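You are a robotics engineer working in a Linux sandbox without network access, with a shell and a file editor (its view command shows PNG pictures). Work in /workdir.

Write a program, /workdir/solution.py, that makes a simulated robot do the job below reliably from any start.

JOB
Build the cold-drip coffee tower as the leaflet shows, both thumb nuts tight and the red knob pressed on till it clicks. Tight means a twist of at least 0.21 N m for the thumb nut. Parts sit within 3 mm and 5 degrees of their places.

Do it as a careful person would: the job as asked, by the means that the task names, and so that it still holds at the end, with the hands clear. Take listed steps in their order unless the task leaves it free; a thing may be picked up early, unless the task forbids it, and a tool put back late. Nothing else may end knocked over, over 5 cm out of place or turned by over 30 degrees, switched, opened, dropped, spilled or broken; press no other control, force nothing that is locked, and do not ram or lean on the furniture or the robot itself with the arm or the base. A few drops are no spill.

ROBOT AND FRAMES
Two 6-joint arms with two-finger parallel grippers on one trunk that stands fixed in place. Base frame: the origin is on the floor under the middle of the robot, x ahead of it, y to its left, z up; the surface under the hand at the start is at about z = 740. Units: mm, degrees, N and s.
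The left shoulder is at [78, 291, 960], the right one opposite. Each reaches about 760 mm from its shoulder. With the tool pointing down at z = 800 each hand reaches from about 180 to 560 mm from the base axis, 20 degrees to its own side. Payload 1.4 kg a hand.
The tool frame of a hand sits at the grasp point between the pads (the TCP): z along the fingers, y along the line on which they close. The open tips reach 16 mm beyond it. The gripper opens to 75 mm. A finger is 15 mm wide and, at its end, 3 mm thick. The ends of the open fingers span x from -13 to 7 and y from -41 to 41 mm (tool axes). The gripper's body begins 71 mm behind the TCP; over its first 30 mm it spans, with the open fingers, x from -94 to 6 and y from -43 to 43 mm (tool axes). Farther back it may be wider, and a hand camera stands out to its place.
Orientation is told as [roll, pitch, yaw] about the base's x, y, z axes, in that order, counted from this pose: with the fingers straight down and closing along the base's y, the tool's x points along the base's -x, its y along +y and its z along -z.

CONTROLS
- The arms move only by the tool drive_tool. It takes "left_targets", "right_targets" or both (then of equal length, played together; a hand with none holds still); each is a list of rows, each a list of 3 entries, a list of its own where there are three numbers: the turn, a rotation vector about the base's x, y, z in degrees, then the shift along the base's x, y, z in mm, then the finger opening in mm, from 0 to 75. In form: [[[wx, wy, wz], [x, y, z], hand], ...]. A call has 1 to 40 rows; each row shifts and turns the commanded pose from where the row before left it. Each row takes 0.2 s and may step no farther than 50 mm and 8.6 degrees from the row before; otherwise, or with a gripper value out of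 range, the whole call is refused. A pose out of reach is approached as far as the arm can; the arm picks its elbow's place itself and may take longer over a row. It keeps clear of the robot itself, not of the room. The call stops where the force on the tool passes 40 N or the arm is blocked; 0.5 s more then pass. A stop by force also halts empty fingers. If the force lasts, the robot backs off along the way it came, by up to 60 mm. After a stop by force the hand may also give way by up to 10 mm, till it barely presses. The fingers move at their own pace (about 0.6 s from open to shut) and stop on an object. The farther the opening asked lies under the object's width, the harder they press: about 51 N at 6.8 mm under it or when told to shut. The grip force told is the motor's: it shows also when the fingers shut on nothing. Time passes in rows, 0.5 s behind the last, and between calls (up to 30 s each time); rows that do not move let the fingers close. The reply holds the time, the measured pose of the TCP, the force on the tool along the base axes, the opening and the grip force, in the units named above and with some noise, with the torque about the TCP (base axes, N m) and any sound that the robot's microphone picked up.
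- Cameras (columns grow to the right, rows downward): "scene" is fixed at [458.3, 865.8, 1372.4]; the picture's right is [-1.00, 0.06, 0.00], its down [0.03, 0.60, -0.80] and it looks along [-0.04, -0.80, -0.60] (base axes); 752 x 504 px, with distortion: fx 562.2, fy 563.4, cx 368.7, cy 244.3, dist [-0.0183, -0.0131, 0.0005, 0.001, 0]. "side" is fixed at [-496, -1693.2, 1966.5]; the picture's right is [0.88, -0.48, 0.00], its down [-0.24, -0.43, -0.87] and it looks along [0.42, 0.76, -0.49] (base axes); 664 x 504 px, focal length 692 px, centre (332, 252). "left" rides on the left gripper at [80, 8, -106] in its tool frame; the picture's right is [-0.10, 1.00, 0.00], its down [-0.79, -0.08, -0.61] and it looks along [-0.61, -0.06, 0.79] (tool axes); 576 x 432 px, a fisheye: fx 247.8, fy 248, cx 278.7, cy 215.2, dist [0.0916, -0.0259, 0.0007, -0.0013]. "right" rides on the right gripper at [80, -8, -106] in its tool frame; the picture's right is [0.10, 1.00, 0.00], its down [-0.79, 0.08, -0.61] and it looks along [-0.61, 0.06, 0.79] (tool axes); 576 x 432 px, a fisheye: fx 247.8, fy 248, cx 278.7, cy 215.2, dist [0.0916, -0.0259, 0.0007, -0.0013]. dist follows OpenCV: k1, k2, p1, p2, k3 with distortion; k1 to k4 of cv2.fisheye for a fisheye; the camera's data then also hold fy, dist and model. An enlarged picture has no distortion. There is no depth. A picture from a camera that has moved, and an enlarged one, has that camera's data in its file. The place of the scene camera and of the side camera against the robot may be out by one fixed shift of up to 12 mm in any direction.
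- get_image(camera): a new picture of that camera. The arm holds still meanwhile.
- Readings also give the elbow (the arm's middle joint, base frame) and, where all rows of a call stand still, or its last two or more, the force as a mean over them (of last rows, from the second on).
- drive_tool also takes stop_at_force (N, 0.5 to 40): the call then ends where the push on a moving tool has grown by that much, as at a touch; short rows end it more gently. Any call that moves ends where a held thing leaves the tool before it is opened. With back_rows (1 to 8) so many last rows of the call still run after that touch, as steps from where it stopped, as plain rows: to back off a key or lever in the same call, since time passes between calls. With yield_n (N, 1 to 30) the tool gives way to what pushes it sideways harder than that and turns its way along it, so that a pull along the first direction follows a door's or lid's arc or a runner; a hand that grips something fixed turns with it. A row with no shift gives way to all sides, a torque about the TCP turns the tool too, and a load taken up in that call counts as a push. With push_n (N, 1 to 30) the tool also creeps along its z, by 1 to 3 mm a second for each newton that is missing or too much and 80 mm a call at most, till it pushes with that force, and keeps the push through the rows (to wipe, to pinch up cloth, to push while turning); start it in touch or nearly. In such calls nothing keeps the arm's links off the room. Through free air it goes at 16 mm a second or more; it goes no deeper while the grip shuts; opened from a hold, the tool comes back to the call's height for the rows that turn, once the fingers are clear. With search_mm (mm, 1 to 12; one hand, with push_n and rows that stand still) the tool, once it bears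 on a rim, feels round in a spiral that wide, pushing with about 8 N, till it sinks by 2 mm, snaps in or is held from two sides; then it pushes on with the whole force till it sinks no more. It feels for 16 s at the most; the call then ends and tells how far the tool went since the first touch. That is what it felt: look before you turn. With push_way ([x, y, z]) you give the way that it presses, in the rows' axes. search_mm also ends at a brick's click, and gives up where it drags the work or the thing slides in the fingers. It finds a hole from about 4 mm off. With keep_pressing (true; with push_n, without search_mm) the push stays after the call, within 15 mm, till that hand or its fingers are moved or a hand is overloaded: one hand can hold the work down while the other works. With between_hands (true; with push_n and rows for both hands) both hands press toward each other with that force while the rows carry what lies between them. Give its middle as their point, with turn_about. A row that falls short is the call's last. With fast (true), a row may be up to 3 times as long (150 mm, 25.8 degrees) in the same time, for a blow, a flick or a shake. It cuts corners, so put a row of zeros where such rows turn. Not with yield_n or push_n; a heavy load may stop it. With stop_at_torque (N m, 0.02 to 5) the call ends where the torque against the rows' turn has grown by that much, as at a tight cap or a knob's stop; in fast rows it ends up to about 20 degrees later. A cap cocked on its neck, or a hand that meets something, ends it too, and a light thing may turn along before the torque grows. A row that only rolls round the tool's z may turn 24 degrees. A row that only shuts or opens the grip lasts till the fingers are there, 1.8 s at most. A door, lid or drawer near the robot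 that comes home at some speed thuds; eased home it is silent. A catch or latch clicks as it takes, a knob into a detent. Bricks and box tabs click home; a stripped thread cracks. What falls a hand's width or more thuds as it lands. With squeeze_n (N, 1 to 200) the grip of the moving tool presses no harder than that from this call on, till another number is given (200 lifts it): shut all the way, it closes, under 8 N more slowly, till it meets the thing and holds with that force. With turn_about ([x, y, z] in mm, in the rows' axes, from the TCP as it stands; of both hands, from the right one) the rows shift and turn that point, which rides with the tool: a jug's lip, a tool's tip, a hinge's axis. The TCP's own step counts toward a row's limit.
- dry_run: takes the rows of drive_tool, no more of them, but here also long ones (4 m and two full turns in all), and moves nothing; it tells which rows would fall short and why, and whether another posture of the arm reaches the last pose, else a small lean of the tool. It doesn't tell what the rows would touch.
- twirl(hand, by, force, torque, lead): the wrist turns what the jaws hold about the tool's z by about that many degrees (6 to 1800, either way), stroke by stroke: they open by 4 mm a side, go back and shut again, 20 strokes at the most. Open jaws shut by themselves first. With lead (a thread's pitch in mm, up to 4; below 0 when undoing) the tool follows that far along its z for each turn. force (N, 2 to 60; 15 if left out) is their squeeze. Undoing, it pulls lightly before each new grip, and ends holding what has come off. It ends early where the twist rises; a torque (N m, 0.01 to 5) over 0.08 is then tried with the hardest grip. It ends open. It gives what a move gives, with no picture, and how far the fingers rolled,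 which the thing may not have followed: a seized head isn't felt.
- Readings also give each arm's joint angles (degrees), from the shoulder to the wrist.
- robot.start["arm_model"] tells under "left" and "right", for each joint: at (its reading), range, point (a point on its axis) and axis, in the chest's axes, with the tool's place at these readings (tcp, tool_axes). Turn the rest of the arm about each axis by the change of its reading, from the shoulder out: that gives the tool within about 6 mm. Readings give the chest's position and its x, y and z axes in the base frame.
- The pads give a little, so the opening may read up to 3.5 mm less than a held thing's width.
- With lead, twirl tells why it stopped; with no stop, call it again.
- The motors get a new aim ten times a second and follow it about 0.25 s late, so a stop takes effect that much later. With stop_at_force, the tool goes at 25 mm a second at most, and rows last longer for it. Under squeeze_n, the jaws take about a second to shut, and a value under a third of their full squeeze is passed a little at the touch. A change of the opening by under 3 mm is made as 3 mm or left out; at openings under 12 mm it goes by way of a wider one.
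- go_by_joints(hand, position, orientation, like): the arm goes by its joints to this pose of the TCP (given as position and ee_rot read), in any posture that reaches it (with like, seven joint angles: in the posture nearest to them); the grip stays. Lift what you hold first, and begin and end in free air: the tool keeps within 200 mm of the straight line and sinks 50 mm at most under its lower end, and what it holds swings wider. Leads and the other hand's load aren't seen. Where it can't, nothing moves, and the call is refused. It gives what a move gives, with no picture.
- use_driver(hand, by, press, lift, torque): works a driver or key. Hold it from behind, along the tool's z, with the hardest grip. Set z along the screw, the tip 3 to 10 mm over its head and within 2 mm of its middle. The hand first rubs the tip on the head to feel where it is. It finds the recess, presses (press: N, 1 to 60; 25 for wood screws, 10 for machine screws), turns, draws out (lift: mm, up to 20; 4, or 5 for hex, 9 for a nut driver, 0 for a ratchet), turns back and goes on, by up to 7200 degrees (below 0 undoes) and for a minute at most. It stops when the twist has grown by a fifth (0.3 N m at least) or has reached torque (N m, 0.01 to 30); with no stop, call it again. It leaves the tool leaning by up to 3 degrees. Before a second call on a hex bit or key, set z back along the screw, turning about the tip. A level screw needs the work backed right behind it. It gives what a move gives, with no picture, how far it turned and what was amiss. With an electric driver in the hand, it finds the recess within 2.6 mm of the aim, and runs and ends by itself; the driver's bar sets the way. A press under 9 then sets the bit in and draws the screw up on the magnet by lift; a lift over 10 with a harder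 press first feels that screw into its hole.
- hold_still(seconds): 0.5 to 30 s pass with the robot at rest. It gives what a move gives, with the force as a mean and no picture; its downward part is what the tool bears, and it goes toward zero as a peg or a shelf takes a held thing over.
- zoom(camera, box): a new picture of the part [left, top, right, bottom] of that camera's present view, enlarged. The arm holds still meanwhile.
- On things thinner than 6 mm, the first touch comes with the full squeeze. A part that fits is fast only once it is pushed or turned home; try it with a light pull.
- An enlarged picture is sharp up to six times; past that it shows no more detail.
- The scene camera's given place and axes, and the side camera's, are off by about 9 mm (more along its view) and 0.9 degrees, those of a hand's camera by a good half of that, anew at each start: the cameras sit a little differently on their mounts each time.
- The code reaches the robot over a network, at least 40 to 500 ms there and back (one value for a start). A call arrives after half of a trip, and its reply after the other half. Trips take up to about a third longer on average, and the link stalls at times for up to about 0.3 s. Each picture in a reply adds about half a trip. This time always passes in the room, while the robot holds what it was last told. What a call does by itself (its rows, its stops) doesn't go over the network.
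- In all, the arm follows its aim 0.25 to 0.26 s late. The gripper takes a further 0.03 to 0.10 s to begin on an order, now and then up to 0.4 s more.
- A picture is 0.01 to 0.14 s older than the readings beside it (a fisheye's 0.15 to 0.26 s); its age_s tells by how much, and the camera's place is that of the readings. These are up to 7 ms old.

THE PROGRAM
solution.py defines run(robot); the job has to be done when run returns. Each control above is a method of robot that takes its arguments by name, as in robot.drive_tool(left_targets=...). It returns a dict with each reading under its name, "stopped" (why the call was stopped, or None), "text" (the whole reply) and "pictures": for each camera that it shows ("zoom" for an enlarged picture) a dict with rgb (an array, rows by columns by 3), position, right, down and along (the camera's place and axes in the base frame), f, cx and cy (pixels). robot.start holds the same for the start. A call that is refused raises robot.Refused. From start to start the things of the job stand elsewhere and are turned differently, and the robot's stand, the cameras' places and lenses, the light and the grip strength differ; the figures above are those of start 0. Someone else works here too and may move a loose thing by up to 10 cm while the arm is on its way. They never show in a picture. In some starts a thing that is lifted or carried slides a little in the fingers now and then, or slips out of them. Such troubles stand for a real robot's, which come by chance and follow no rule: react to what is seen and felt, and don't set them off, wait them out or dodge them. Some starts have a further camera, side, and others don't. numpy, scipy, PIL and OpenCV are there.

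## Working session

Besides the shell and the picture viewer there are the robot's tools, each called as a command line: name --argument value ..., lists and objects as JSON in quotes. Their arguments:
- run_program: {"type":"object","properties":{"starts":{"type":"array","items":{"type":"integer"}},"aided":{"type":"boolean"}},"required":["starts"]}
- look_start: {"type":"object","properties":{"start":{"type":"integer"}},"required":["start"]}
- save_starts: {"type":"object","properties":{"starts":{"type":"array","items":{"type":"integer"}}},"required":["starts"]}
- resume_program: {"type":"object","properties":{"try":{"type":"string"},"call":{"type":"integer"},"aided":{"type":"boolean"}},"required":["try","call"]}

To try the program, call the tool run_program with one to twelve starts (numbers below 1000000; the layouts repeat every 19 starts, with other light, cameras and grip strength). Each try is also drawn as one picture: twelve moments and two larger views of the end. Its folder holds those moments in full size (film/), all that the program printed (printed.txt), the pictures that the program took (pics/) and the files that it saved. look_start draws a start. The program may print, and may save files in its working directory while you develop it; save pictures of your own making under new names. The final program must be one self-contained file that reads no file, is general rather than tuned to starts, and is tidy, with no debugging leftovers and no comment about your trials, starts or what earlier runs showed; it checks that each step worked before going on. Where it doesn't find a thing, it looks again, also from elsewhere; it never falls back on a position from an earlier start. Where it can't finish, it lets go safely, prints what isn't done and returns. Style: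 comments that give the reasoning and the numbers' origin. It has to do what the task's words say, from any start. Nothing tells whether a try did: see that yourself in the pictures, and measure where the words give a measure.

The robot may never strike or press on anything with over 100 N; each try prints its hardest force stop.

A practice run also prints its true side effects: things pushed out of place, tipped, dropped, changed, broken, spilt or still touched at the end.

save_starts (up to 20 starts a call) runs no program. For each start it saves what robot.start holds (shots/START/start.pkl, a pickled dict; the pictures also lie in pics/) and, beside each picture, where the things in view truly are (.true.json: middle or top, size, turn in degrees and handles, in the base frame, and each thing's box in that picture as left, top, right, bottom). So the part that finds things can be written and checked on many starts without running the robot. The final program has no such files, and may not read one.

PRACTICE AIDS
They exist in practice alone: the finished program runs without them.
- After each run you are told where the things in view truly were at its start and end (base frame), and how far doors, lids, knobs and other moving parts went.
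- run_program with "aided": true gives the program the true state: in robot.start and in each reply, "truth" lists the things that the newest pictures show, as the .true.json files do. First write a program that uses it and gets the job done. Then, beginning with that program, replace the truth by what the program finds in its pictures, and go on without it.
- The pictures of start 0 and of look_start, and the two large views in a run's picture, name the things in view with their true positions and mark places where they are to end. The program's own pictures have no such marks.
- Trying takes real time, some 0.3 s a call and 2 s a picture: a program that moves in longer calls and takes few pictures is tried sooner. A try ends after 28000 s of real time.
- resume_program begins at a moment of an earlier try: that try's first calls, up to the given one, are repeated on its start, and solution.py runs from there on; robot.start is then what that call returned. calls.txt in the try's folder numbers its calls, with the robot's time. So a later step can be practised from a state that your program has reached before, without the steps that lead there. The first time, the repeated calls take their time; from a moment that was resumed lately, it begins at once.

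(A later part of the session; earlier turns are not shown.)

```bash
cd /workdir; cat dev/src/80_tower.py
```

```text
# ---------------------------------------------------------------------------
# Putting parts on the tower. The fits leave half a millimetre and the chamfers
# catch one more, so each entry is steered by both hands' cameras.
# ---------------------------------------------------------------------------

def place_of(cell, name):
    step = STEPS[name]
    return cell.bodies["base"].pose() @ pose((step.x, 0, step.foot))


def measure_tower(cell, view, but=None):
    """Fit the tower as one piece; if that fails, allow that it has been shoved."""
    base = cell.bodies["base"]
    parts = [body for body in cell.tower() if body.kind not in ("base", "mesh") and body is not but]
    for shift in (0, 4):
        base.doubt(shift, shift / 2)
        if cell.measure(view, base, least=0.5, riders=parts):
            return True
    return False


class Fitting:
    """The held part on its way down through its gates."""

    def __init__(self, arm, heading):
        self.arm, self.cell, self.body, self.heading = arm, arm.cell, arm.held, heading
        self.step, self.base = STEPS[self.body.name], arm.cell.bodies["base"]
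        self.support = self.cell.bodies[self.step.gates[0][0]]

    def withdraw(self):
        """Lift the hand straight up, to where it waited over the first gate."""
        arm = self.arm
        arm.trust()
        arm.go(raised(arm.pose(), max(self.waiting[2, 3] - arm.pose()[2, 3], 20)), step=10, stop_at_force=GUARD)

    def axis(self, height):
        """The point, at this height over the table, on the axis of what the part is to go on or in."""
        foot = STEPS[self.support.name].foot if self.support is not self.base else 0
        return carry(self.support.pose(), (self.step.x, 0, height - foot))

    def tool(self, height):
        """The tool pose that holds the part upright with its foot there."""
        yaw = self.heading
        if self.body.shape.slab:
            yaw += wrapped(yaw_of(self.base.pose()) - yaw, 180)
            yaw += 180 * (self.body.relative()[0, 0] > 0)
        return pose(self.axis(height), rot((0, 0, yaw))) @ inverse(self.body.relative())

    def foot(self):
        return self.body.pose()[:3, 3]

    def height(self):
        return self.foot()[2] - TABLE

    def frame(self, gate, wide=True):
        """Points round the gate and the part over it. A wide frame takes in both rods, as one alone is ambiguous."""
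        radius, top = max(self.body.shape.radius + 8, 35), min(self.body.shape.height + 10, 70)
        rods = carry(self.base.pose(), rectangle(-ROD - 10, ROD + 10, -5, 5, min(gate, ROD_TOP) - 25))
        return np.vstack([ring(radius, z) + self.axis(gate) for z in (-25, 5, top)] + [rods] * wide)

    def inspect(self, gate):
        """Measure the part against the tower with both cameras."""
        check_hold(self.arm)
        self.base.doubt(0.6, 0.4)
        self.body.doubt_grip(0.7, 1)
        seen = False
        for arm in (self.cell.other(self.arm), self.arm):
            view = self.cell.closeup(arm, np.vstack([self.frame(gate, arm is not self.arm), self.body.bounds(5)]))
            if measure_tower(self.cell, view):
                if self.support is not self.base:
                    self.cell.measure(view, self.support, most=4)
                if not self.cell.measure(view, self.body, least=0.5):
                    self.body.doubt_grip(3, 5)
                    if not self.cell.measure(view, self.body, least=0.5):
                        continue
                seen = True
        log('inspect', self.foot() - self.axis(gate), 'lean', round(lean_of(self.body.pose()), 1), 'yaw', wrapped(yaw_of(self.body.pose()) - yaw_of(self.base.pose()), 180).round(1))
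        if not seen:
            raise Trouble(f"the {self.body.kind} is not as it should be in the fingers")

    def centre(self, gate, over):
        """Bring the foot over the gate. Each small move ends a little off by chance, so it may take a few."""
        for _ in range(5):
            miss = self.axis(gate) - self.foot() + (0, 0, over)
            if np.linalg.norm(miss * (1, 1, 0.3)) < 0.5:
                return
            self.arm.nudge(miss * 0.8, self.foot())
            log('centre', self.foot() - self.axis(gate))

    def square(self, gate):
        """Bring the part upright just over the gate, as the cameras see it."""
        for count in range(3):
            distance, angle = gap(self.arm.pose(), self.tool(gate + 4))
            if distance < 4 and angle < 1.3 + 0.3 * count:
                break
            self.arm.settle(self.tool(gate + 4), within=1, tries=2)
            self.inspect(gate)
        self.centre(gate, 2)

    def enter(self, gate):
        """Take the foot through a gate. A part that lands on the rim is lifted again, never forced."""
        sink = min(4.5, gate - self.step.foot + 1)
        for _ in range(10):
            self.square(gate)
            reply = self.arm.nudge(self.axis(gate - sink) - self.foot(), self.foot(), stop_at_force=GUARD)
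            log('down', self.foot() - self.axis(gate), reply[self.arm.side + '_contact_force'])
            self.inspect(gate)
            if self.height() < gate - min(2.2, sink - 2):
                return
            self.arm.nudge((0, 0, sink + 3.5), self.foot())
            self.inspect(gate)
        raise Trouble(f"the {self.body.kind} does not go in")

    def lower(self, height):
        """Go on down what guides the part, to this height."""
        for _ in range(4):
            self.arm.trust()
            reply = self.arm.go(self.tool(height), step=5, stop_at_force=GUARD)
            log('lowered', self.foot() - self.axis(height), reply[self.arm.side + '_contact_force'])
            check_hold(self.arm)
            if self.height() < height + 2.5:
                return
        raise Trouble(f"the {self.body.kind} sticks on its way down")

    def busy(self):
        """Poses that the working hand will pass through."""
        return [self.tool(height) for height in np.linspace(self.step.foot, self.step.gates[0][1] + 40, 4)]

    def post(self, gate, busy):
        """Send the other hand to watch the gate, or else out of the way."""
        other = self.cell.other(self.arm)
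        if not watch(other, self.frame(gate, False), busy):
            log('no observer')
            park(other)

    def pass_gates(self):
        self.waiting = self.tool(self.step.gates[0][1] + 16)
        bring(self.arm, self.waiting, *self.busy())
        check_hold(self.arm)
        self.body.doubt_grip(1.5, 2)
        for count, (name, gate) in enumerate(self.step.gates):
            if count:
                self.lower(gate + 6)
            self.support = self.cell.bodies[name]
            self.post(gate, self.busy())
            self.inspect(gate)
            self.enter(gate)

    def seat(self):
        """Lower the part till it rests."""
        self.lower(self.step.foot + 2)
        for _ in range(3):
            reply = self.arm.nudge((0, 0, self.step.foot - 2 - self.height()), self.foot(), stop_at_force=6)
            log('seated', self.foot() - self.axis(self.step.foot), reply[self.arm.side + '_contact_force'])
            if self.height() < self.step.foot + 0.7:
                break

    def check(self):
        """Measure the part where it was left, with an open mind. Returns how far it is off its place, or None."""
        cell, body = self.cell, self.body
        rest, seen = body.rest, False
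        body.put(body.parent, rest, [1.5, 1.5, 2, 3, 3, 1])
        self.base.doubt(0.6, 0.4)
        for arm in (cell.other(self.arm), self.arm):
            view = cell.closeup(arm, np.vstack([self.frame(self.step.foot, arm is not self.arm), body.bounds(5)]))
            if measure_tower(cell, view, but=body):
                seen |= cell.measure(view, body, least=0.5)
        log('check', seen, twist_between(rest, body.relative()), np.sqrt(np.diag(cell.belief.cov)[body.slot]))
        return twist_between(rest, body.relative()) if seen else None

    def let_go(self):
        lean = 1.2 if self.body.kind == "valve" else 0.3       # the valve rod stands loose in a short bore
        rest = inverse(self.support.pose()) @ pose(self.axis(self.step.foot), self.support.pose()[:3, :3])
        rise = max(self.step.gates[0][1] + 12 - self.step.foot, lift_of(self.body, self.arm.grip))
        self.base.doubt(0.5, 0.3)
        release(self.arm, self.support, rest, [0.3, 0.3, 0.3, lean, lean, 0.3], rise)


class Screwing(Fitting):
    """A thumb nut. The strokes are the program's own, as only it knows where the tool's axis truly is."""

    LEAD = 1.25 / 360   # mm per degree of the M8 thread
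    START = 219.5       # the nut drops to this height before its thread takes
    FREE = 1950         # degrees that it surely turns freely, of the 2150 from there to the shelf
    TIGHT = 0.29        # N m; the task's 0.21 and 0.08 for the error of the reading. The tower spins at 0.6.

    def __init__(self, arm, heading):
        super().__init__(arm, heading)
        room = Room(arm, [self.body], alone=True)

        def possible(heading):
            T = self.hand(heading, self.START)
            return arm.leeway(arm.solve(T)) > 1.2 and abs(arm.solve(T)[5]) < 110 and room.clearance(T, 38) > 2

        # A stroke runs clockwise seen from above, over 150 degrees at the most.
        first = last = heading
        for _ in range(30):
            first += 5 * (first - last < 150 and possible(first + 5))
            last -= 5 * (first - last < 150 and possible(last - 5))
        self.first, self.span = first, max(first - last, 30)
        self.turned, self.drag = 0, [0.03]
        log('stroke', first, last)

    def hand(self, heading, height):
        return self.arm.grip.tool(pose(self.axis(height)), heading)

    def sweep(self, start, end, press=0.0, rest=3):
        """Turn the hand about the rod between two points of the stroke. Returns whether nothing stopped it."""
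        arm, turns = self.arm, np.linspace(start, end, int(abs(end - start) / 7.5) + 2)
        path = [arm.chain.tool(arm.solve(self.hand(self.first - turn, self.height() - press))) for turn in turns]
        reply = self.cell.drive({arm: between(arm.aim, path[0], 5, 6) + path[1:]}, rest)
        log('sweep', start, end, arm.force, arm.twist, arm.width)
        return not reply["stopped"]

    def go_back(self, start, end):
        """Open after turning from start to end, return to the stroke's beginning and measure the nut."""
        arm, cell = self.arm, self.cell
        height = max(min(self.height(), self.START) - (end - start) * self.LEAD, self.step.foot)
        self.turned += end - start
        arm.held = None
        arm.jaws(38)
        self.body.put(self.base, pose((self.step.x, 0, height)), [0.2, 0.2, 0.5, 0.3, 0.3, 0.1])
        arm.trust()
        self.sweep(end, 0)
        self.base.doubt(0.6, 0.4)
        for each in (cell.other(arm), arm):
            view = cell.closeup(each, self.frame(ROD_TOP, each is not arm))
            if measure_tower(cell, view):
                cell.measure(view, self.body, least=0.5)
        log('nut at', self.body.relative()[:3, 3], self.turned, yaw_of(self.base.pose()))
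        arm.settle(self.hand(self.first, self.height()), tries=2)

    def stroke(self, squeeze, step, patience, start=0):
        """Grip and turn by steps, till the twist has been up for so many of them. Returns the highest twist."""
        arm, end, twists = self.arm, start, [0]
        arm.jaws(0, squeeze_n=squeeze)
        if not holding(arm):
            arm.jaws(38)
            self.body.lose()
            raise Trouble("the nut is not on its rod")
        while end < self.span and sum(twist > 0.1 for twist in twists) < patience and max(twists) < self.TIGHT:
            # For a second after a turn, the wrist's own friction still shows in the twist.
            last, end = end, min(end + step, self.span)
            if not self.sweep(last, end, *((2.5, 8) if squeeze == HARDEST else (1, 3))):
                break
            twists.append(arm.twist - np.median(self.drag))
            if twists[-1] < 0.1:
                self.drag.append(arm.twist)
        self.go_back(start, end)
        return max(twists)

    def seat(self):
        """Run the nut down and tighten it. On the shelf, its twist grows by 0.017 N m per degree."""
        self.arm.nudge((0, 0, self.START - 1 - self.height()), self.foot(), stop_at_force=6)
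        self.post(ROD_TOP, [self.hand(self.first - turn, self.START) for turn in np.linspace(0, self.span, 6)])
        start = self.first - self.heading
        while self.turned < 1.6 * self.FREE:
            # Pads that slip on a seated nut soon walk off it, so the steps are short where it may be home.
            near = self.turned + self.span > self.FREE or self.height() - self.span * self.LEAD < self.step.foot + 1
            if self.stroke(SQUEEZE, 20 if near else self.span, 1, start) > 0.1 and near:
                break
            start = 0
        for _ in range(5):
            twist = self.stroke(HARDEST, 4, 6)
            log('twist', twist, self.body.relative()[2, 3])
            if twist >= self.TIGHT and self.height() < self.step.foot + 2:
                return
        raise Trouble("the nut does not come tight")

    def let_go(self):
        self.arm.trust()
        self.arm.go(raised(self.arm.pose(), 30), step=10, rest=0)


class Pressing(Fitting):
    """The knob. It slides onto the valve rod freely but for the last 2 mm."""

    MOST = 33   # N; push fits need 30 at the most, and a call stops at 40

    def seat(self):
        arm, cell = self.arm, self.cell
        self.lower(self.step.foot + 3)
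        eased, since = raised(arm.aim, -2.5), len(cell.sounds)

        def clicked():
            return any(word in sound for sound in cell.sounds[since:] for word in ("snap", "click"))

        for _ in range(30):
            if clicked() or arm.force[2] > self.MOST:
                break
            # The soft arm turns part of a push aside, which could tip the tower, so it gives way to that.
            stopped = arm.nudge((*np.clip(0.4 * arm.force[:2], -1.5, 1.5), -2), self.foot(), rest=3)["stopped"]
            log('press', arm.force, self.height())
            if stopped:
                eased = arm.aim
                break
        cell.drive({arm: between(arm.aim, eased, 5, 6)})
        if not clicked():
            raise Trouble("the knob does not click")


def mount_plan(cell, name):
    """The plan for this step, or None; and a function that plans it from any other start.

    Of two equal parts, the one that is easier to take gets the step's name.
    """
    step, options = STEPS[name], []
    goal, rise = place_of(cell, name), step.gates[0][1] + 12 - step.foot
    for body in cell.things():
        if body.kind == cell.bodies[name].kind and body not in cell.tower():
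            planner = Planner(cell, body)
            plan = planner.best(body.pose(), goal, rise)
            options.append((plan.score if plan else -gap(body.pose(), goal)[0], plan, planner))
    _, plan, planner = max(options, key=lambda option: option[0])
    cell.rename(planner.body, name)
    return plan, lambda start: planner.best(start, goal, rise)


def mount(cell, name):
    """Bring a part within reach if need be, and put it in its place."""
    body = cell.bodies[name]
    for _ in range(3):
        plan, finish = mount_plan(cell, name)
        body = cell.bodies[name]
        if plan:
            break
        relocate(cell, body, finish=finish)
    else:
        raise Trouble(f"no arm can take the {body.kind} to its place")
    log('plan', body.name, round(plan.score, 1), plan.arm.side, plan[2:])
    take(plan.arm, body, plan.grip, plan.take)
    for last in (False, True):
        fitting = {"nut": Screwing, "knob": Pressing}.get(body.kind, Fitting)(plan.arm, plan.give)
        try:
            fitting.pass_gates()
            fitting.seat()
            break
        except Trouble as trouble:
            log('TROUBLE fitting', trouble)
            fitting.withdraw()
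            if last or not plan.arm.held:
                raise
    fitting.let_go()
    fitting.check()


# ---------------------------------------------------------------------------
# The job
# ---------------------------------------------------------------------------

def tidy(cell):
    """Empty the hands and find whatever has no known place."""
    for arm in cell.arms:
        if arm.held:
            check_hold(arm)
            put_aside(arm)
    for body in cell.bodies.values():
        if body.rest is None:
            seek(cell, body)


def carry_out(cell, name):
    """Do one step; after a mishap, sort things out and begin it again."""
    for tries_left in reversed(range(6)):
        checkpoint(cell, name)  # dev
        try:
            tidy(cell)
            if name != "base":
                return mount(cell, name)
            if not at_site(cell):
                move_base(cell)
            return None
        except Trouble as trouble:
            log('TROUBLE', name, trouble)
            if not tries_left or (name != "base" and cell.bodies[name] in cell.tower()):
                raise


def run(robot):
    cell, steps = Cell(robot), ["base", *STEPS]
    try:
        survey(cell)
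        while steps:
            carry_out(cell, steps[0])
            log('DONE', steps[0])
            steps.pop(0)
    except Trouble as trouble:
        print(f"Stopped: {trouble}. Not done: {', '.join(steps)}.")
    for arm in cell.arms:
        park(arm)
```

```bash
cd /workdir; cat dev/src/40_vision.py dev/src/45_search.py
```

```text
# ---------------------------------------------------------------------------
# Measuring in pictures: a part's edges are drawn where it is expected and
# pulled onto the edges that the picture shows.
# ---------------------------------------------------------------------------

class Lens:
    """Maps points in a camera's axes to the pixels of a fisheye picture or of an enlarged, undistorted one."""

    def __init__(self, picture):
        self.focal = np.array([picture["f"], picture.get("fy", picture["f"])])
        self.centre = np.array([picture["cx"], picture["cy"]])
        self.size = np.array(picture["rgb"].shape[1::-1])
        self.dist = picture["dist"] if picture.get("model") == "fisheye" else None

    def pixels(self, points):
        flat, depth = points[..., :2], points[..., 2:]
        if self.dist is None:
            return self.centre + self.focal * np.clip(flat / np.maximum(depth, 1e-3), -5, 5)
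        out = np.linalg.norm(flat, axis=-1, keepdims=True) + 1e-9
        angle = np.minimum(np.arctan2(out, depth), 1.5)
        return self.centre + self.focal * flat / out * angle * np.polyval([*self.dist[::-1], 1], angle ** 2)

    def shows(self, points, border=4):
        """In the picture, and within the 63 degrees past which a fisheye's image circle darkens."""
        pixels = self.pixels(points)
        return ((pixels > border).all(axis=-1) & (pixels < self.size - 1 - border).all(axis=-1)
                & (points[..., 2] > 0.45 * np.linalg.norm(points, axis=-1)))


def camera_pose(picture):
    return pose(picture["position"], frame(picture["right"], picture["down"], picture["along"]))


class Camera(Frame):
    """A hand's camera. Its mount is off by a good half of a fixed camera's 9 mm and 0.9 degrees."""

    def __init__(self, arm, picture):
        super().__init__(arm.cell.belief)
        self.lens = Lens(picture)
        self.put(arm, inverse(arm.read) @ camera_pose(picture), [4, 4, 4, 0.35, 0.35, 0.35])

    def box(self, points):
        """The square to enlarge so that it holds the points, or None if they are out of view."""
        points = carry(inverse(self.pose()), points)
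        pixels = self.lens.pixels(points[self.lens.shows(points)])
        if len(pixels) == 0:
            return None
        # Enlarging more than six times shows no more detail.
        half = np.clip(np.ptp(pixels, axis=0).max() / 2, self.lens.size[0] / 12, self.lens.size[1] / 2 - 1)
        middle = np.clip((pixels.min(axis=0) + pixels.max(axis=0)) / 2, half, self.lens.size - 1 - half)
        return [int(value) for value in (*(middle - half), *(middle + half))]


def sample(image, pixels, mode=cv2.INTER_LINEAR):
    pixels = pixels.astype(np.float32)
    return cv2.remap(image, pixels[..., 0], pixels[..., 1], mode, borderMode=cv2.BORDER_REPLICATE)


def blurred(image, sigma):
    return cv2.GaussianBlur(image, (0, 0), sigma)


def doubled(normals):
    """Directions at twice their angle, so that light-to-dark and dark-to-light count alike."""
    x, y = normals[..., 0], normals[..., 1]
    return np.stack([x * x - y * y, 2 * x * y], axis=-1)


def edge_field(image, faint):
    """Each pixel's doubled edge normal, of length near 1 where the contrast is well over faint."""
    slopes = np.stack([cv2.Sobel(image, cv2.CV_32F, *order, scale=1 / 8) for order in ((1, 0), (0, 1))], axis=-1)
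    field = doubled(slopes).sum(axis=2)
    return field / (np.linalg.norm(field, axis=-1, keepdims=True) + faint ** 2)


class View:
    """One picture. It is kept as log colour, in which neither exposure nor colour cast changes an edge."""

    FAINT = 0.035       # change of log colour per pixel that wood grain and noise stay under

    def __init__(self, camera, picture, reads):
        self.camera, self.lens, self.reads = camera, Lens(picture), reads
        self.image = blurred(np.log(picture["rgb"].astype(np.float32) + 16), 0.8)
        self.field, self.fields = edge_field(self.image, self.FAINT), {}

    def draw(self, T, points, ways):
        """Pixels and normals of edge points, and how the pixels move per mm or degree of the part."""
        pixels = self.lens.pixels(carry(T, points))
        motion = np.stack([self.lens.pixels(carry(T, points + step)) - pixels for step in np.eye(3) * 0.1], 2) * 10
        tangents = np.einsum("nij,nj->ni", motion, ways)
        normals = tangents[:, ::-1] * (1, -1) / (np.linalg.norm(tangents, axis=1, keepdims=True) + 1e-9)
        return pixels, normals, np.dstack([motion, np.radians(np.cross(points[:, None], motion))])

    def agreement(self, pixels, normals, blur):
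        """How well edges at these pixels lie along the picture's, to within blur pixels."""
        blur = 2 ** round(np.log2(max(blur, 1)))
        if blur not in self.fields:
            self.fields[blur] = blurred(self.field, blur).astype(np.float32)
        return np.einsum("...nk,nk->...n", sample(self.fields[blur], pixels), doubled(normals).astype(np.float32))

    def search(self, pixels, normals, motion, cov):
        """The twist that lays the drawn edges best on the picture's.

        Rods and rims have many parallel edges, each a false fit to get stuck on. So twists
        are drawn from all that the covariance allows, and the best breed in ever finer steps.
        """
        chance, root = np.random.default_rng(0), np.linalg.cholesky(cov)
        few = chance.permutation(len(pixels))[:130]
        pixels, normals, motion = pixels[few], normals[few], motion[few] @ root
        across = np.einsum("ni,nij->nj", normals, motion)
        spread = np.percentile(np.linalg.norm(across, axis=1), 85)
        motion = motion.reshape(-1, 6).T.astype(np.float32)
        draws = 1.5 * chance.normal(size=(int(np.clip(300 * spread, 600, 4000)), 6))
        for step in np.geomspace(max(spread / 3, 1.5), 0.7, 4 + int(spread > 10)):
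            moved = pixels + (draws.astype(np.float32) @ motion).reshape(len(draws), -1, 2)
            score = np.maximum(self.agreement(moved, normals, step * 0.7), 0).mean(axis=1)
            order = np.argsort(-score * (1 - 0.004 * (draws ** 2).sum(axis=1)))     # ties go to the nearer one
            best = draws[order[0]]
            scatter = np.linalg.cholesky(np.linalg.inv(2 * np.eye(6) + across.T @ across / len(few) / (step / 2) ** 2))
            draws = draws[order[:40]]
            draws = np.vstack([draws, draws.repeat(25, axis=0) + chance.normal(size=(1000, 6)) @ scatter.T])
        return root @ best

    def nearest_edges(self, pixels, normals, sigma):
        """Along each normal: the offset to the picture's edge, and how sure that match is (0 to 1)."""
        offsets = np.arange(-int(2.5 * sigma) - 2.5, int(2.5 * sigma) + 2.6, 0.5)
        lines = pixels[:, None] + offsets[:, None] * normals[:, None]
        aside = (normals[:, ::-1] * (1, -1))[:, None]
        profile = np.mean([sample(self.image, lines + k * aside, cv2.INTER_CUBIC) for k in (-1.5, 0, 1.5)], axis=0)
        contrast = np.linalg.norm(profile[:, 2:] - profile[:, :-2], axis=2)
        before, here, after = contrast[:, :-2], contrast[:, 1:-1], contrast[:, 2:]
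        peak = (here > before) & (here >= after)
        offsets = offsets[2:-2] + peak * 0.25 * (before - after) / np.minimum(before + after - 2 * here, -1e-6)
        parallel = (sample(self.field, lines[:, 2:-2]) * doubled(normals)[:, None]).sum(axis=2)
        weights = peak * np.maximum(parallel, 0) * np.exp(-0.5 * (offsets / sigma) ** 2)
        total = weights.sum(axis=1)
        return (weights * offsets).sum(axis=1) / (total + 1e-9), np.minimum(total / 0.5, 1)

    def fit(self, T, cov, points, ways):
        """Fit a part that is expected at T (camera axes) with the given covariance.

        Returns what the picture tells about the part's twist from T, as information matrix
        and pull; then the fit's quality and surprise.
        """
        cov = cov + 1e-6 * np.eye(6)
        prior = np.linalg.inv(cov)
        pixels, normals, motion = self.draw(T, points, ways)
        twist = self.search(pixels, normals, motion, cov)
        # Sizes are known to about 0.15 mm and edges to 0.3 px. These errors are shared by
        # neighbouring points, so all points together count as no more than 16.
        noise = np.hypot(0.3, 0.15 * self.lens.focal[0] / np.linalg.norm(carry(T, points), axis=1).mean())
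        share = min(16 / len(points), 0.2)
        # Growing the part by 0.1 mm is a seventh unknown: it keeps size from passing for distance.
        outward = points - points.mean(axis=0)
        outward *= 0.1 / np.sqrt((outward ** 2).sum(axis=1).mean())
        for sigma in np.geomspace(max(3 * noise, 2.5), max(noise, 0.8), 5):
            pixels, normals, motion = self.draw(nudged(T, twist), points, ways)
            slopes = np.einsum("ni,nij->nj", normals, motion)
            offsets, sure = self.nearest_edges(pixels, normals, sigma)
            weights = sure * share / noise ** 2
            growth = (slopes[:, :3] * outward).sum(axis=1)
            mixed = slopes.T @ (weights * growth)
            weighted = slopes.T * weights - np.outer(mixed, weights * growth) / (1 + weights @ growth ** 2)
            information, pull = weighted @ slopes, weighted @ (offsets + slopes @ twist)
            twist = np.linalg.solve(information + prior, pull)
        return information, pull, sure.mean(), np.sqrt(twist @ prior @ twist)


# A measurement of a pose. Quality is the share of the drawn edges that found an edge, surprise
# how many standard deviations it lies from the expected pose, and share how much of it is in view.
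Fit = collections.namedtuple("Fit", "information pull quality surprise slopes share")


# ---------------------------------------------------------------------------
# Finding things: pictures are laid flat on level planes, where a standing
# part shows as circles of known size and height round a known colour.
# ---------------------------------------------------------------------------

# Per kind: circles (radius, height); rings on which its colour is sampled; that colour as log
# brightness, red over green and green over blue, each against the wooden top; and its spread.
SIGNS = {
    "base": ([(32.5, 20), (29.6, 20)], [(24, 18), (42, 18)], (0.2, -0.16, -0.2), (0.3, 0.08, 0.1)),
    "shelf": ([(19.7, 12)], [(24, 12)], (-0.43, 0.05, -0.08), (0.25, 0.08, 0.1)),
    "long": ([(9, 110)], [(2, 42), (2, 78)], (-0.88, -0.14, -0.24), (0.3, 0.1, 0.12)),
    "short": ([(9, 80)], [(2, 28), (2, 64)], (-0.62, 0.17, 0.8), (0.35, 0.12, 0.3)),
    "carafe": ([(28.1, 39), (28.1, 57.5), (27, 74)], [(28, 50)], (-0.08, -0.04, -0.03), (0.25, 0.07, 0.08)),
    "cup": ([(28.4, 54), (28.4, 64)], [(28, 58)], (-0.2, 0.18, -0.11), (0.3, 0.17, 0.08)),
    "reservoir": ([(28.4, 64), (28.4, 76)], [(28, 70)], (-0.15, -0.23, -0.36), (0.3, 0.13, 0.18)),
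    "mesh": ([(24, 3), (20, 3), (6.3, 28)], [(15, 3)], (-0.2, -0.18, -0.24), (0.25, 0.08, 0.1)),
    "disc": ([(27.5, 16), (3.5, 16)], [(23, 16), (7, 16)], (0.03, -0.14, -0.19), (0.3, 0.08, 0.1)),
    "collar": ([(27.5, 16), (15.5, 16)], [(22, 16)], (0.28, -0.15, -0.18), (0.3, 0.08, 0.1)),
    "lid": ([(27.5, 16), (5.3, 16)], [(22, 16), (12, 16)], (-0.57, -0.19, -0.23), (0.25, 0.08, 0.1)),
    "nut": ([(14, 12), (4.5, 12)], [(10, 12)], (-0.25, 0.05, 0.5), (0.35, 0.08, 0.2)),
    "knob": ([(12, 12)], [(7, 12)], (-0.35, 0.55, -0.25), (0.3, 0.25, 0.12)),
}
WHITE = ((0.25, -0.16, -0.2), (0.3, 0.08, 0.1))


def tint(colour):
    return np.stack([colour.mean(axis=-1), colour[..., 0] - colour[..., 1], colour[..., 1] - colour[..., 2]], axis=-1)


def likeness(tints, expected, spread):
    return np.exp(-0.5 * (((tints - expected) / spread) ** 2).mean(axis=-1))


class Search:
    """Scores from 0 to 1, over a grid on the table, for kinds of part standing there."""

    STEP = 1.5

    def __init__(self, kinds, x0=140, x1=780, y0=-660, y1=660):
        self.grid = np.stack(np.meshgrid(np.arange(x0, x1, self.STEP), np.arange(y0, y1, self.STEP)), axis=-1)
        # Per kind, over the views: the best score, the sum of scores and their number.
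        self.tallies = {kind: np.zeros((3, *self.grid.shape[:2]), np.float32) for kind in (*kinds, "paper")}
        self.views = []

    def kernel(self, radius):
        """A soft ring that sums to one, and the doubled normals on it."""
        line = np.arange(-int(radius / self.STEP) - 2, int(radius / self.STEP) + 3) * self.STEP
        offsets = np.stack(np.meshgrid(line, line), axis=-1)
        distance = np.linalg.norm(offsets, axis=-1, keepdims=True) + 1e-9
        weights = np.exp(-0.5 * ((distance[..., 0] - radius) / 0.8) ** 2)
        return weights / weights.sum(), doubled(offsets / distance)

    def add(self, view):
        back = inverse(view.camera.pose())
        self.views.append((view, back))
        coarse = carry(back, np.pad(self.grid[::16, ::16], ((0, 0), (0, 0), (0, 1)), constant_values=TABLE))
        rows, columns = np.nonzero(view.lens.shows(coarse) & (np.linalg.norm(coarse, axis=-1) < 700))
        tints = tint(view.image[::6, ::6]).reshape(-1, 3)
        wood = tints[np.abs(tints[:, 1] + tints[:, 2] - 0.55) < 0.27]       # the top is the one large warm area
        if len(rows) == 0 or len(wood) < 50:
            return
        window = tuple(slice(max(16 * index.min() - 32, 0), 16 * index.max() + 32) for index in (rows, columns))
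        table = carry(back, np.pad(self.grid[window], ((0, 0), (0, 0), (0, 1)), constant_values=TABLE))
        table, up = table.astype(np.float32), back[:3, 2].astype(np.float32)

        @functools.cache
        def level(z):
            image = sample(view.image, view.lens.pixels(table + z * up))
            return tint(image) - np.median(wood, axis=0), edge_field(image, 0.03)

        @functools.cache
        def circle(radius, z):
            weights, normals = self.kernel(radius)
            return sum(cv2.filter2D(level(z)[1][..., i], -1, weights * normals[..., i]) for i in (0, 1))

        @functools.cache
        def shown(z):
            """How many steps inside the picture's border a point of this level lies."""
            inside = view.lens.shows(table + z * up).astype(np.uint8)
            return cv2.distanceTransform(inside, cv2.DIST_L2, 3)

        for kind, tally in self.tallies.items():
            if kind == "paper":
                score, seen = likeness(level(3)[0], *WHITE), shown(3) > 0
            else:
                circles, rings, colour, spread = SIGNS[kind]
                alike = [likeness(cv2.filter2D(level(z)[0], -1, self.kernel(r)[0]), colour, spread) for r, z in rings]
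                score = np.maximum(np.mean([circle(*each) for each in circles], axis=0), 0) * np.min(alike, axis=0)
                # Views agree only to some 3 mm, so each lends its score to the neighbourhood.
                score = blurred(cv2.dilate(score, np.ones((4, 4))), 1.5)
                seen = shown(circles[0][1]) > 0.85 * circles[0][0] / self.STEP
            tally[0][window] = np.maximum(tally[0][window], score * seen)
            tally[1][window] += score * seen
            tally[2][window] += seen

    def score(self, kind):
        """A blend of the best view and the mean: a thing may be hidden in some views, but shows in more than one."""
        best, total, count = self.tallies[kind]
        return (best + 2 * total / (count + 0.5)) / 3

    def candidates(self, kind, allowed=True, count=5):
        """The best few places for this kind, as score, x and y."""
        score, found = self.score(kind) * allowed, []
        for _ in range(count):
            best = np.unravel_index(score.argmax(), score.shape)
            found.append((float(score[best]), *self.grid[best]))
            score[np.linalg.norm(self.grid - self.grid[best], axis=-1) < 25] = 0
        return found

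    def rack(self, allowed=True):
        """The score, x, y and turn of the rack, from the row of four spacers that stand on it."""
        scores = {kind: self.score(kind) * allowed for kind in ("long", "short")}
        best = (0, 0, 0, 0)
        for yaw in np.arange(0, 360, 2):
            way = rot((0, 0, yaw))[:2, 0] / self.STEP
            total = sum(cv2.warpAffine(scores[name.split()[0]], np.c_[np.eye(2), -slot * way], self.grid.shape[1::-1],
                                       flags=cv2.INTER_NEAREST) for name, slot in RACK_SLOTS.items() if name != "valve")
            place = np.unravel_index(total.argmax(), total.shape)
            best = max(best, (total[place] / 4, *self.grid[place], yaw))
        return best

    def best_pose(self, shape, poses, blur=3):
        """Of these poses, the one at which the shape's edges agree best with the views, to within blur mm."""
        agreement = np.zeros(len(poses))
        for view, back in self.views:
            if view.lens.shows(carry(back, [T[:3, 3] for T in poses])).any():
                for i, T in enumerate(back @ np.array(poses)):
                    points, ways = shape.edges(inverse(T)[:3, 3], 8)
                    pixels, normals, _ = view.draw(T, points, ways)
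                    shown = view.lens.shows(carry(T, points))
                    within = blur * view.lens.focal[0] / 400        # 400 mm is the usual distance
                    agreement[i] += view.agreement(pixels[None], normals, within)[0, shown].sum()
        return poses[agreement.argmax()]

    def stand(self, shape, x, y):
        """The pose of a part that stands here: a slab's turn is read from its edges."""
        if shape.slab is None:
            return upright(x, y)
        return self.best_pose(shape, [upright(x, y, yaw) for yaw in range(0, 180, 3)])

    def leaflet(self):
        """The x of the leaflet's foot and the y of its left end.

        Its foot is a 420 mm line with paper behind, wood before and wood past its left end. Pale
        parts beside it can pass for paper, so its sloping sides have the last word on the y.
        """
        paper = self.score("paper")
        behind, before, length, beside = (int(size / self.STEP) for size in (20, 20, 420, 60))
        kernel = np.zeros((length + beside, before + behind))
        kernel[:length, before:], kernel[:length, :before], kernel[length:, before:] = 1, -1, -2
        score = cv2.filter2D(paper, -1, kernel / length / behind, anchor=(before, length), borderType=0)
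        score[(self.grid[..., 0] < 450) | (self.grid[..., 1] > 400)] = 0       # a white table stands on the left
        x, y = self.grid[np.unravel_index(score.argmax(), score.shape)]
        sheet = self.best_pose(SHAPES["leaflet"], [upright(x, y - 210 + dy) for dy in range(-120, 61, 3)], blur=6)
        return x, sheet[1, 3] + 210
```

```bash
cd /workdir; cat dev/hooks.py dev/c0.py dev/sol_run.py dev/lg.sh dev/build.py dev/sv.py
```

```text
"""dev-only instrumentation"""
import lib, pickle, os, time, json, builtins
from lib import *
np.set_printoptions(precision=2,suppress=True,linewidth=200)
G=dict(n=0,calls=0,t=0,truth=None,views=[],save=True,t0=time.time(),raw=False)
class Wrap:
    def __init__(s,robot): s._r=robot; s.start=robot.start; s.Refused=robot.Refused; G['truth']=robot.start.get('truth')
    def __getattr__(s,k):
        f=getattr(s._r,k)
        def g(**kw):
            r=f(**kw); G['calls']+=1; G['t']=r.get('t',G['t']); G['last']=r
            if r.get('truth'): G['truth']=r['truth']
            if r.get('stopped'): log('STOPPED',k,r['stopped'])
            for key in r:
                if 'sound' in key or 'hear' in key:
                    if r[key]: log('SOUND',key,r[key])
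            if 'short' in r.get('text','') and k=='drive_tool': log('SHORT',r['text'][-300:])
            return r
        return g
def log(*a):
    with open("log.txt","a") as f: builtins.print(f"[{G['calls']} t{G['t']:.0f} r{time.time()-G['t0']:.0f}]",*a,file=f)
lib.log=log; lib.G=G
_vi=View.__init__
def vi(s,camera,picture,reads):
    _vi(s,camera,picture,reads); flush(); s.picture=picture; G['n']+=1; s.n=G['n']; s.marks=[]; s.notes=[]; G['view']=s; s.call=G['calls']
View.__init__=vi
def flush():
    v=G.pop('view',None)
    if v is None or not G['save']: return
    os.makedirs('v',exist_ok=True)
    im=(255*(v.picture['rgb']/255.)**.7).astype(np.uint8)
    for px,col in v.marks:
        for u,c in zip(px,col):
            if np.abs(u).max()<3000: cv2.circle(im,(int(u[0]*8),int(u[1]*8)),6,c,-1,cv2.LINE_AA,3)
    if v.camera.parent: im=im[::-1,::-1].copy()
    for i,t in enumerate([f'{v.n} c{v.call} {v.camera.parent.side}']+v.notes): cv2.putText(im,t,(4,16+16*i),0,.5,(255,255,0),1,cv2.LINE_AA)
    cv2.imwrite(f'v/{v.n:03d}.jpg',im[:,:,::-1],[1,88])
    if G['raw'] and hasattr(v,'snap'): pickle.dump(dict(picture=v.picture,**v.snap),open(f'v/{v.n:03d}.pkl','wb'))
def snap(v,cell):
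    v.snap=dict(camera=v.camera.parent.side,pose=v.camera.pose(),mount=v.camera.relative(),rest=v.camera.rest,truth=G['truth'],
            bodies={n:b.pose() for n,b in cell.bodies.items() if b.rest is not None},arms={a.side:(a.pose(),a.read,a.width) for a in cell.arms},tag=G.get('tag'))
_fit=View.fit
def fit(s,T,cov,points,ways,*a,**k):
    f=_fit(s,T,cov,points,ways,*a,**k)
    tw=np.linalg.solve(f[0]+np.linalg.inv(cov+1e-6*np.eye(6)),f[1])
    px,n,sl=s.draw(nudged(T,tw),points,ways); off,sure=s.nearest_edges(px,n,1.)
    s.marks.append((px,[(0,255,0) if w>.5 else (255,0,255) for w in sure])); G['tw']=tw; G['np']=len(points); G['rms']=np.sqrt((sure*off**2).sum()/(sure.sum()+1e-6)); G['fit']=f
    return f
View.fit=fit
_m=Cell.measure
def measure(s,view,body,*a,**k):
    G['cell']=s; G['fit']=None
    r=_m(s,view,body,*a,**k)
    f=G['fit']
    if view and G['raw']: snap(view,s)
    if f is not None:
        t=f"{getattr(body,'name','fingers')} {'ok' if r else 'BAD'} q{f[2]:.2f} s{f[3]:.1f} n{G['np']} d{G['tw'][:3].round(1)} {G['tw'][3:].round(1)}"
        view.notes.append(t)
        if G.get('verbose',1): log('  v',view.n,view.camera.parent.side[0].upper(),t)
    return r
Cell.measure=measure
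NAMES={'dripper base':'base','long spacer':'long','short spacer':'short','walnut shelf':'shelf','coffee carafe':'carafe','filter cup':'cup','mesh filter':'mesh','shower disc':'disc','seat collar':'collar','water reservoir':'reservoir','valve rod':'valve','reservoir lid':'lid','thumb nut':'nut','red knob':'knob'}
def truth_bodies(truth):
    out={}
    for t in truth:
        k=NAMES.get(t['name'])
        if k is None: continue
        n=k if k not in('long','short','shelf','nut') else f"{k} {1+sum(x.split()[0]==k for x in out)}"
        out[n]=t
    return out
def put_truth(cell,only=None,sig=1.0):
    for n,t in truth_bodies(G['truth']).items():
        if only and n not in only: continue
        b=cell.bodies[n]; c=t['centre']; z=TABLE+(10 if b.kind in('long','short','valve') else 0)
        b.put(None,upright(c[0],c[1],t['yaw'],z),[sig,sig,.2,.1,.1,sig])
def truth_errors(cell,truth):
    """per body: distance to nearest truth of its kind after a best rigid alignment"""
    P=[];Q=[];N=[]
    for b in cell.things():
        c=[t for t in truth if NAMES.get(t['name'])==b.kind]
        if c:
            p=b.middle(); t=min(c,key=lambda t:np.linalg.norm(p-t['centre'])); P.append(p[:2]);Q.append(t['centre'][:2]);N.append(b.name)
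    P,Q=np.array(P),np.array(Q,float); k=np.linalg.norm(P-Q,axis=1)<35
    a,b=P[k]-P[k].mean(0),Q[k]-Q[k].mean(0); th=np.degrees(np.arctan2((a[:,0]*b[:,1]-a[:,1]*b[:,0]).sum(),(a*b).sum()))
    E=np.linalg.norm((P-P[k].mean(0))@rot((0,0,th))[:2,:2].T+Q[k].mean(0)-Q,axis=1)
    return f'shift{(Q[k]-P[k]).mean(0).round(1)} turn{th:.1f} '+' '.join(f'{n}:{e:.1f}' for n,e in zip(N,E))
def tinfo(kind):
    return [(t['centre'],t['yaw'],t['tilt']) for t in (G['truth'] or []) if NAMES.get(t['name'])==kind]
def checkpoint(cell,tag,extra=None):
    flush(); os.makedirs('cp',exist_ok=True); r=cell.robot; cell.robot=None
    try: pickle.dump((cell,tag,extra,G['calls'],G['n']),open(f"cp/{G['calls']:04d}.pkl",'wb'))
    finally: cell.robot=r
    log('CP',tag)
lib.checkpoint=checkpoint
def resume(robot,path):
    cell,tag,extra,G['calls'],G['n']=pickle.load(open(path,'rb')); cell.robot=robot; G['cell']=cell
    for b in cell.bodies.values(): b.shape=SHAPES[b.kind]
    return cell,tag,extra
def dev_steps(cell,names,tries=1):
    import traceback
    for name in names:
        for i in range(tries):
            checkpoint(cell,name)
            try:
                if name=='base':
                    if not at_site(cell): move_base(cell)
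                else: mount(cell,name)
                log('DONE',name,cell.bodies[name].middle(),'truth',tinfo(name.split()[0]),'base',tinfo('base')); break
            except Trouble as e:
                log('TROUBLE',name,e)
                if i==tries-1 or any(a.held for a in cell.arms): checkpoint(cell,'trouble'); return

def dev_run(robot,raw=False,cpfile=None,steps=None):
    """the real run(), with truth in the log"""
    robot=Wrap(robot); G['verbose']=0; G['raw']=raw
    _log=log
    def lg(*a):
        if a and a[0] in('DONE','SLIP','TROUBLE','found'):
            k=str(a[1]).split()[0]; a=a+('truth',tinfo(k),'base',tinfo('base'))
            G['verbose']=1
        _log(*a)
        if a and a[0]=='DONE' and G.get('truth') and G.get('cell'):
            c=G['cell']; off=[]
            for b in c.things():
                t=[x for x in G['truth'] if NAMES.get(x['name'])==b.kind]
                if t and b.kind!='nut':
                    d=min(np.linalg.norm(b.middle()-x['centre']) for x in t)
                    if d>25: off.append((b.name,round(d)))
            tl=[(x['name'],x['tilt']) for x in G['truth'] if x['tilt']>3]
            if off or tl: _log('STALE',off,tl)
    lib.log=lg
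    try:
        if cpfile:
            cell,tag,_=resume(robot,cpfile); G['verbose']=1; names=['base',*STEPS]
            for n in (steps or names[names.index(tag):]): carry_out(cell,n); lg('DONE',n)
        else: lib.run(robot)
    finally: flush()
import sys,glob; sys.path.insert(0,'/workdir/dev')
from hooks import *
G['save']=False
def cp(run,n=None):
    fs=sorted(glob.glob(glob.glob(f'/workdir/runs/*{run}')[-1]+'/cp/*.pkl'))
    f=fs[-1] if n is None else [x for x in fs if int(x[-8:-4])<=n][-1]
    return resume(None,f)
def detail(room,T,opening=None):
    arm=room.arm; out={}
    for b in arm.cell.things():
        r=Room(arm,[x for x in arm.cell.things() if x is not b],alone=True); r.hulls=[]; c=r.clearance(T,opening)
        if c<30: out[b.name]=round(float(c),1)
    r=Room(arm,arm.cell.things()); r.hulls=[]; out['other']=round(float(r.clearance(T,opening)),1)
    for i,h in enumerate(arm.cell.fixtures):
        r=Room(arm,arm.cell.things(),alone=True); r.hulls=[h]; c=r.clearance(T,opening)
        if c<30: out[f'fix{i}']=round(float(c),1)
    return out
import sys; sys.path.insert(0,'/workdir/dev')
from hooks import *
def run(robot):
    dev_run(robot,raw=True)
#!/bin/bash
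# lg.sh RUN [grep-pattern]
cat $(ls -d /workdir/runs/*$1 | tail -1)/log.txt | sed -E 's/np\.(float|int)64//g; s/Grip\(tilt=//; s/, pad=[^)]*\), width=[0-9]+, offset=\(0, 0\), turn=None\)//; s/ +/ /g; s/\[ /[/g; s/([0-9]\.[0-9]{2})[0-9]+/\1/g; s/ t[0-9]+ r([0-9]+)\]/ r\1]/' | grep -E "${2:-.}" | cut -c1-${W:-170}
"""build.py: dev/lib.py (with log lines);  build.py final: also solution.py without them"""
import glob,sys,re
src=''.join(open(f).read().rstrip()+'\n\n\n' for f in sorted(glob.glob('/workdir/dev/src/*.py'))).rstrip()+'\n'
open('/workdir/dev/lib.py','w').write('log=checkpoint=lambda *a:None; G={}\n'+src)
if len(sys.argv)>1:
    out=[l for l in src.split('\n') if not re.match(r'\s*log\(',l) and not l.endswith('# dev')]
    open('/workdir/solution.py','w').write('\n'.join(out))
#!/usr/bin/env python3
"""sv.py RUN n1 n2 ... | a-b : montage of overlay views"""
import sys,glob; sys.path.insert(0,'/workdir/dev')
from mont import *
run=glob.glob(f'/workdir/runs/*{sys.argv[1]}')[-1]; ns=[]
for a in sys.argv[2:]:
    ns+=list(range(int(a.split('-')[0]),int(a.split('-')[1])+1)) if '-' in a else [int(a)]
ims=[cv2.imread(f'{run}/v/{n:03d}.jpg') for n in ns]; ims=[i[:,:,::-1] for i in ims if i is not None]
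cols=min(len(ims),3 if len(ims)<=6 else 4); mont(ims,cols=cols,size=576 if cols<=3 else 440)
```

```bash
cd /workdir; W=200 dev/lg.sh 028_start20 | grep -v "  v \| v [0-9]" | tail -30; echo; W=200 dev/lg.sh 028_start25 | grep -v " v [0-9]" | tail -22; ls runs/028_start20/cp runs/028_start25/cp
```

```text
[41 r85] rack 665.0 105.0 254 [(0.77), (0.89), (0.88), (0.92), (0.91)]
[41 r92] CP base
[41 r95] relocate nut 1 [283.89 -21.47] [480. -20.] 0.0 18.48 right (20, tip=4.5, (75), (30))
[48 r114] take miss [-0.23 0.83 -7.79]
[49 r115] take miss [1.04 0.11 -0.08]
[50 r116] closed 26.7 [-0.33 -0.97 0.2 0.05 -0.89 -0.33]
[51 r120] TROUBLE base the right arm finds no way truth [([388.0, -67.0, 852.0], 94.0, 0)] base [([388.0, -67.0, 852.0], 94.0, 0)]
[51 r120] CP base
[51 r123] TROUBLE base the right arm finds no way truth [([388.0, -67.0, 852.0], 94.0, 0)] base [([388.0, -67.0, 852.0], 94.0, 0)]
[51 r123] CP base
[51 r125] TROUBLE base the right arm finds no way truth [([388.0, -67.0, 852.0], 94.0, 0)] base [([388.0, -67.0, 852.0], 94.0, 0)]
[51 r125] CP base
[51 r128] TROUBLE base the right arm finds no way truth [([388.0, -67.0, 852.0], 94.0, 0)] base [([388.0, -67.0, 852.0], 94.0, 0)]
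[51 r128] CP base
[51 r131] TROUBLE base the right arm finds no way truth [([388.0, -67.0, 852.0], 94.0, 0)] base [([388.0, -67.0, 852.0], 94.0, 0)]
[51 r131] CP base
[51 r134] TROUBLE base the right arm finds no way truth [([388.0, -67.0, 852.0], 94.0, 0)] base [([388.0, -67.0, 852.0], 94.0, 0)]

[41 r89] rack 609.5 175.5 280 [(0.83), (0.92), (0.89), (0.94), (0.94)]
[41 r110] CP base
[41 r115] relocate knob [236.64 -65. ] [380. -140.] 0.0 14.06 right (5, tip=3, (90), (45))
[42 r129] SHORT hand out of reach, approached as far as the arm can: row 24 (row 24: the arm would meet the robot's body; short by 9.0 mm and 0.0 degrees)
right joints allow a turn about the tool's z of: [160.0, 0.0]
chest position: [-0.1, 0.2, 959.8]
chest axes: [[1.0, 0.0, 0.0], [0.0, 1.0, 0.0], [0.0, 0.0, 1.0]]
[47 r134] take miss [0.58 -1.16 -8.3 ]
[48 r135] take miss [-0.84 -0.16 -0.6 ]
[49 r136] closed 22.6 [0.21 0.83 0.59 0.52 -1.12 -0.42]
[50 r139] TROUBLE base the right arm finds no way truth [([361.0, -28.0, 852.0], 6.0, 0)] base [([361.0, -28.0, 852.0], 6.0, 0)]
[50 r139] CP base
[50 r141] TROUBLE base the right arm finds no way truth [([361.0, -28.0, 852.0], 6.0, 0)] base [([361.0, -28.0, 852.0], 6.0, 0)]
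[50 r141] CP base
[50 r143] TROUBLE base the right arm finds no way truth [([361.0, -28.0, 852.0], 6.0, 0)] base [([361.0, -28.0, 852.0], 6.0, 0)]
[50 r143] CP base
[50 r145] TROUBLE base the right arm finds no way truth [([361.0, -28.0, 852.0], 6.0, 0)] base [([361.0, -28.0, 852.0], 6.0, 0)]
[50 r145] CP base
[50 r147] TROUBLE base the right arm finds no way truth [([361.0, -28.0, 852.0], 6.0, 0)] base [([361.0, -28.0, 852.0], 6.0, 0)]
[50 r147] CP base
[50 r149] TROUBLE base the right arm finds no way truth [([361.0, -28.0, 852.0], 6.0, 0)] base [([361.0, -28.0, 852.0], 6.0, 0)]
runs/028_start20/cp:
0041.pkl
0051.pkl

runs/028_start25/cp:
0041.pkl
0050.pkl
```

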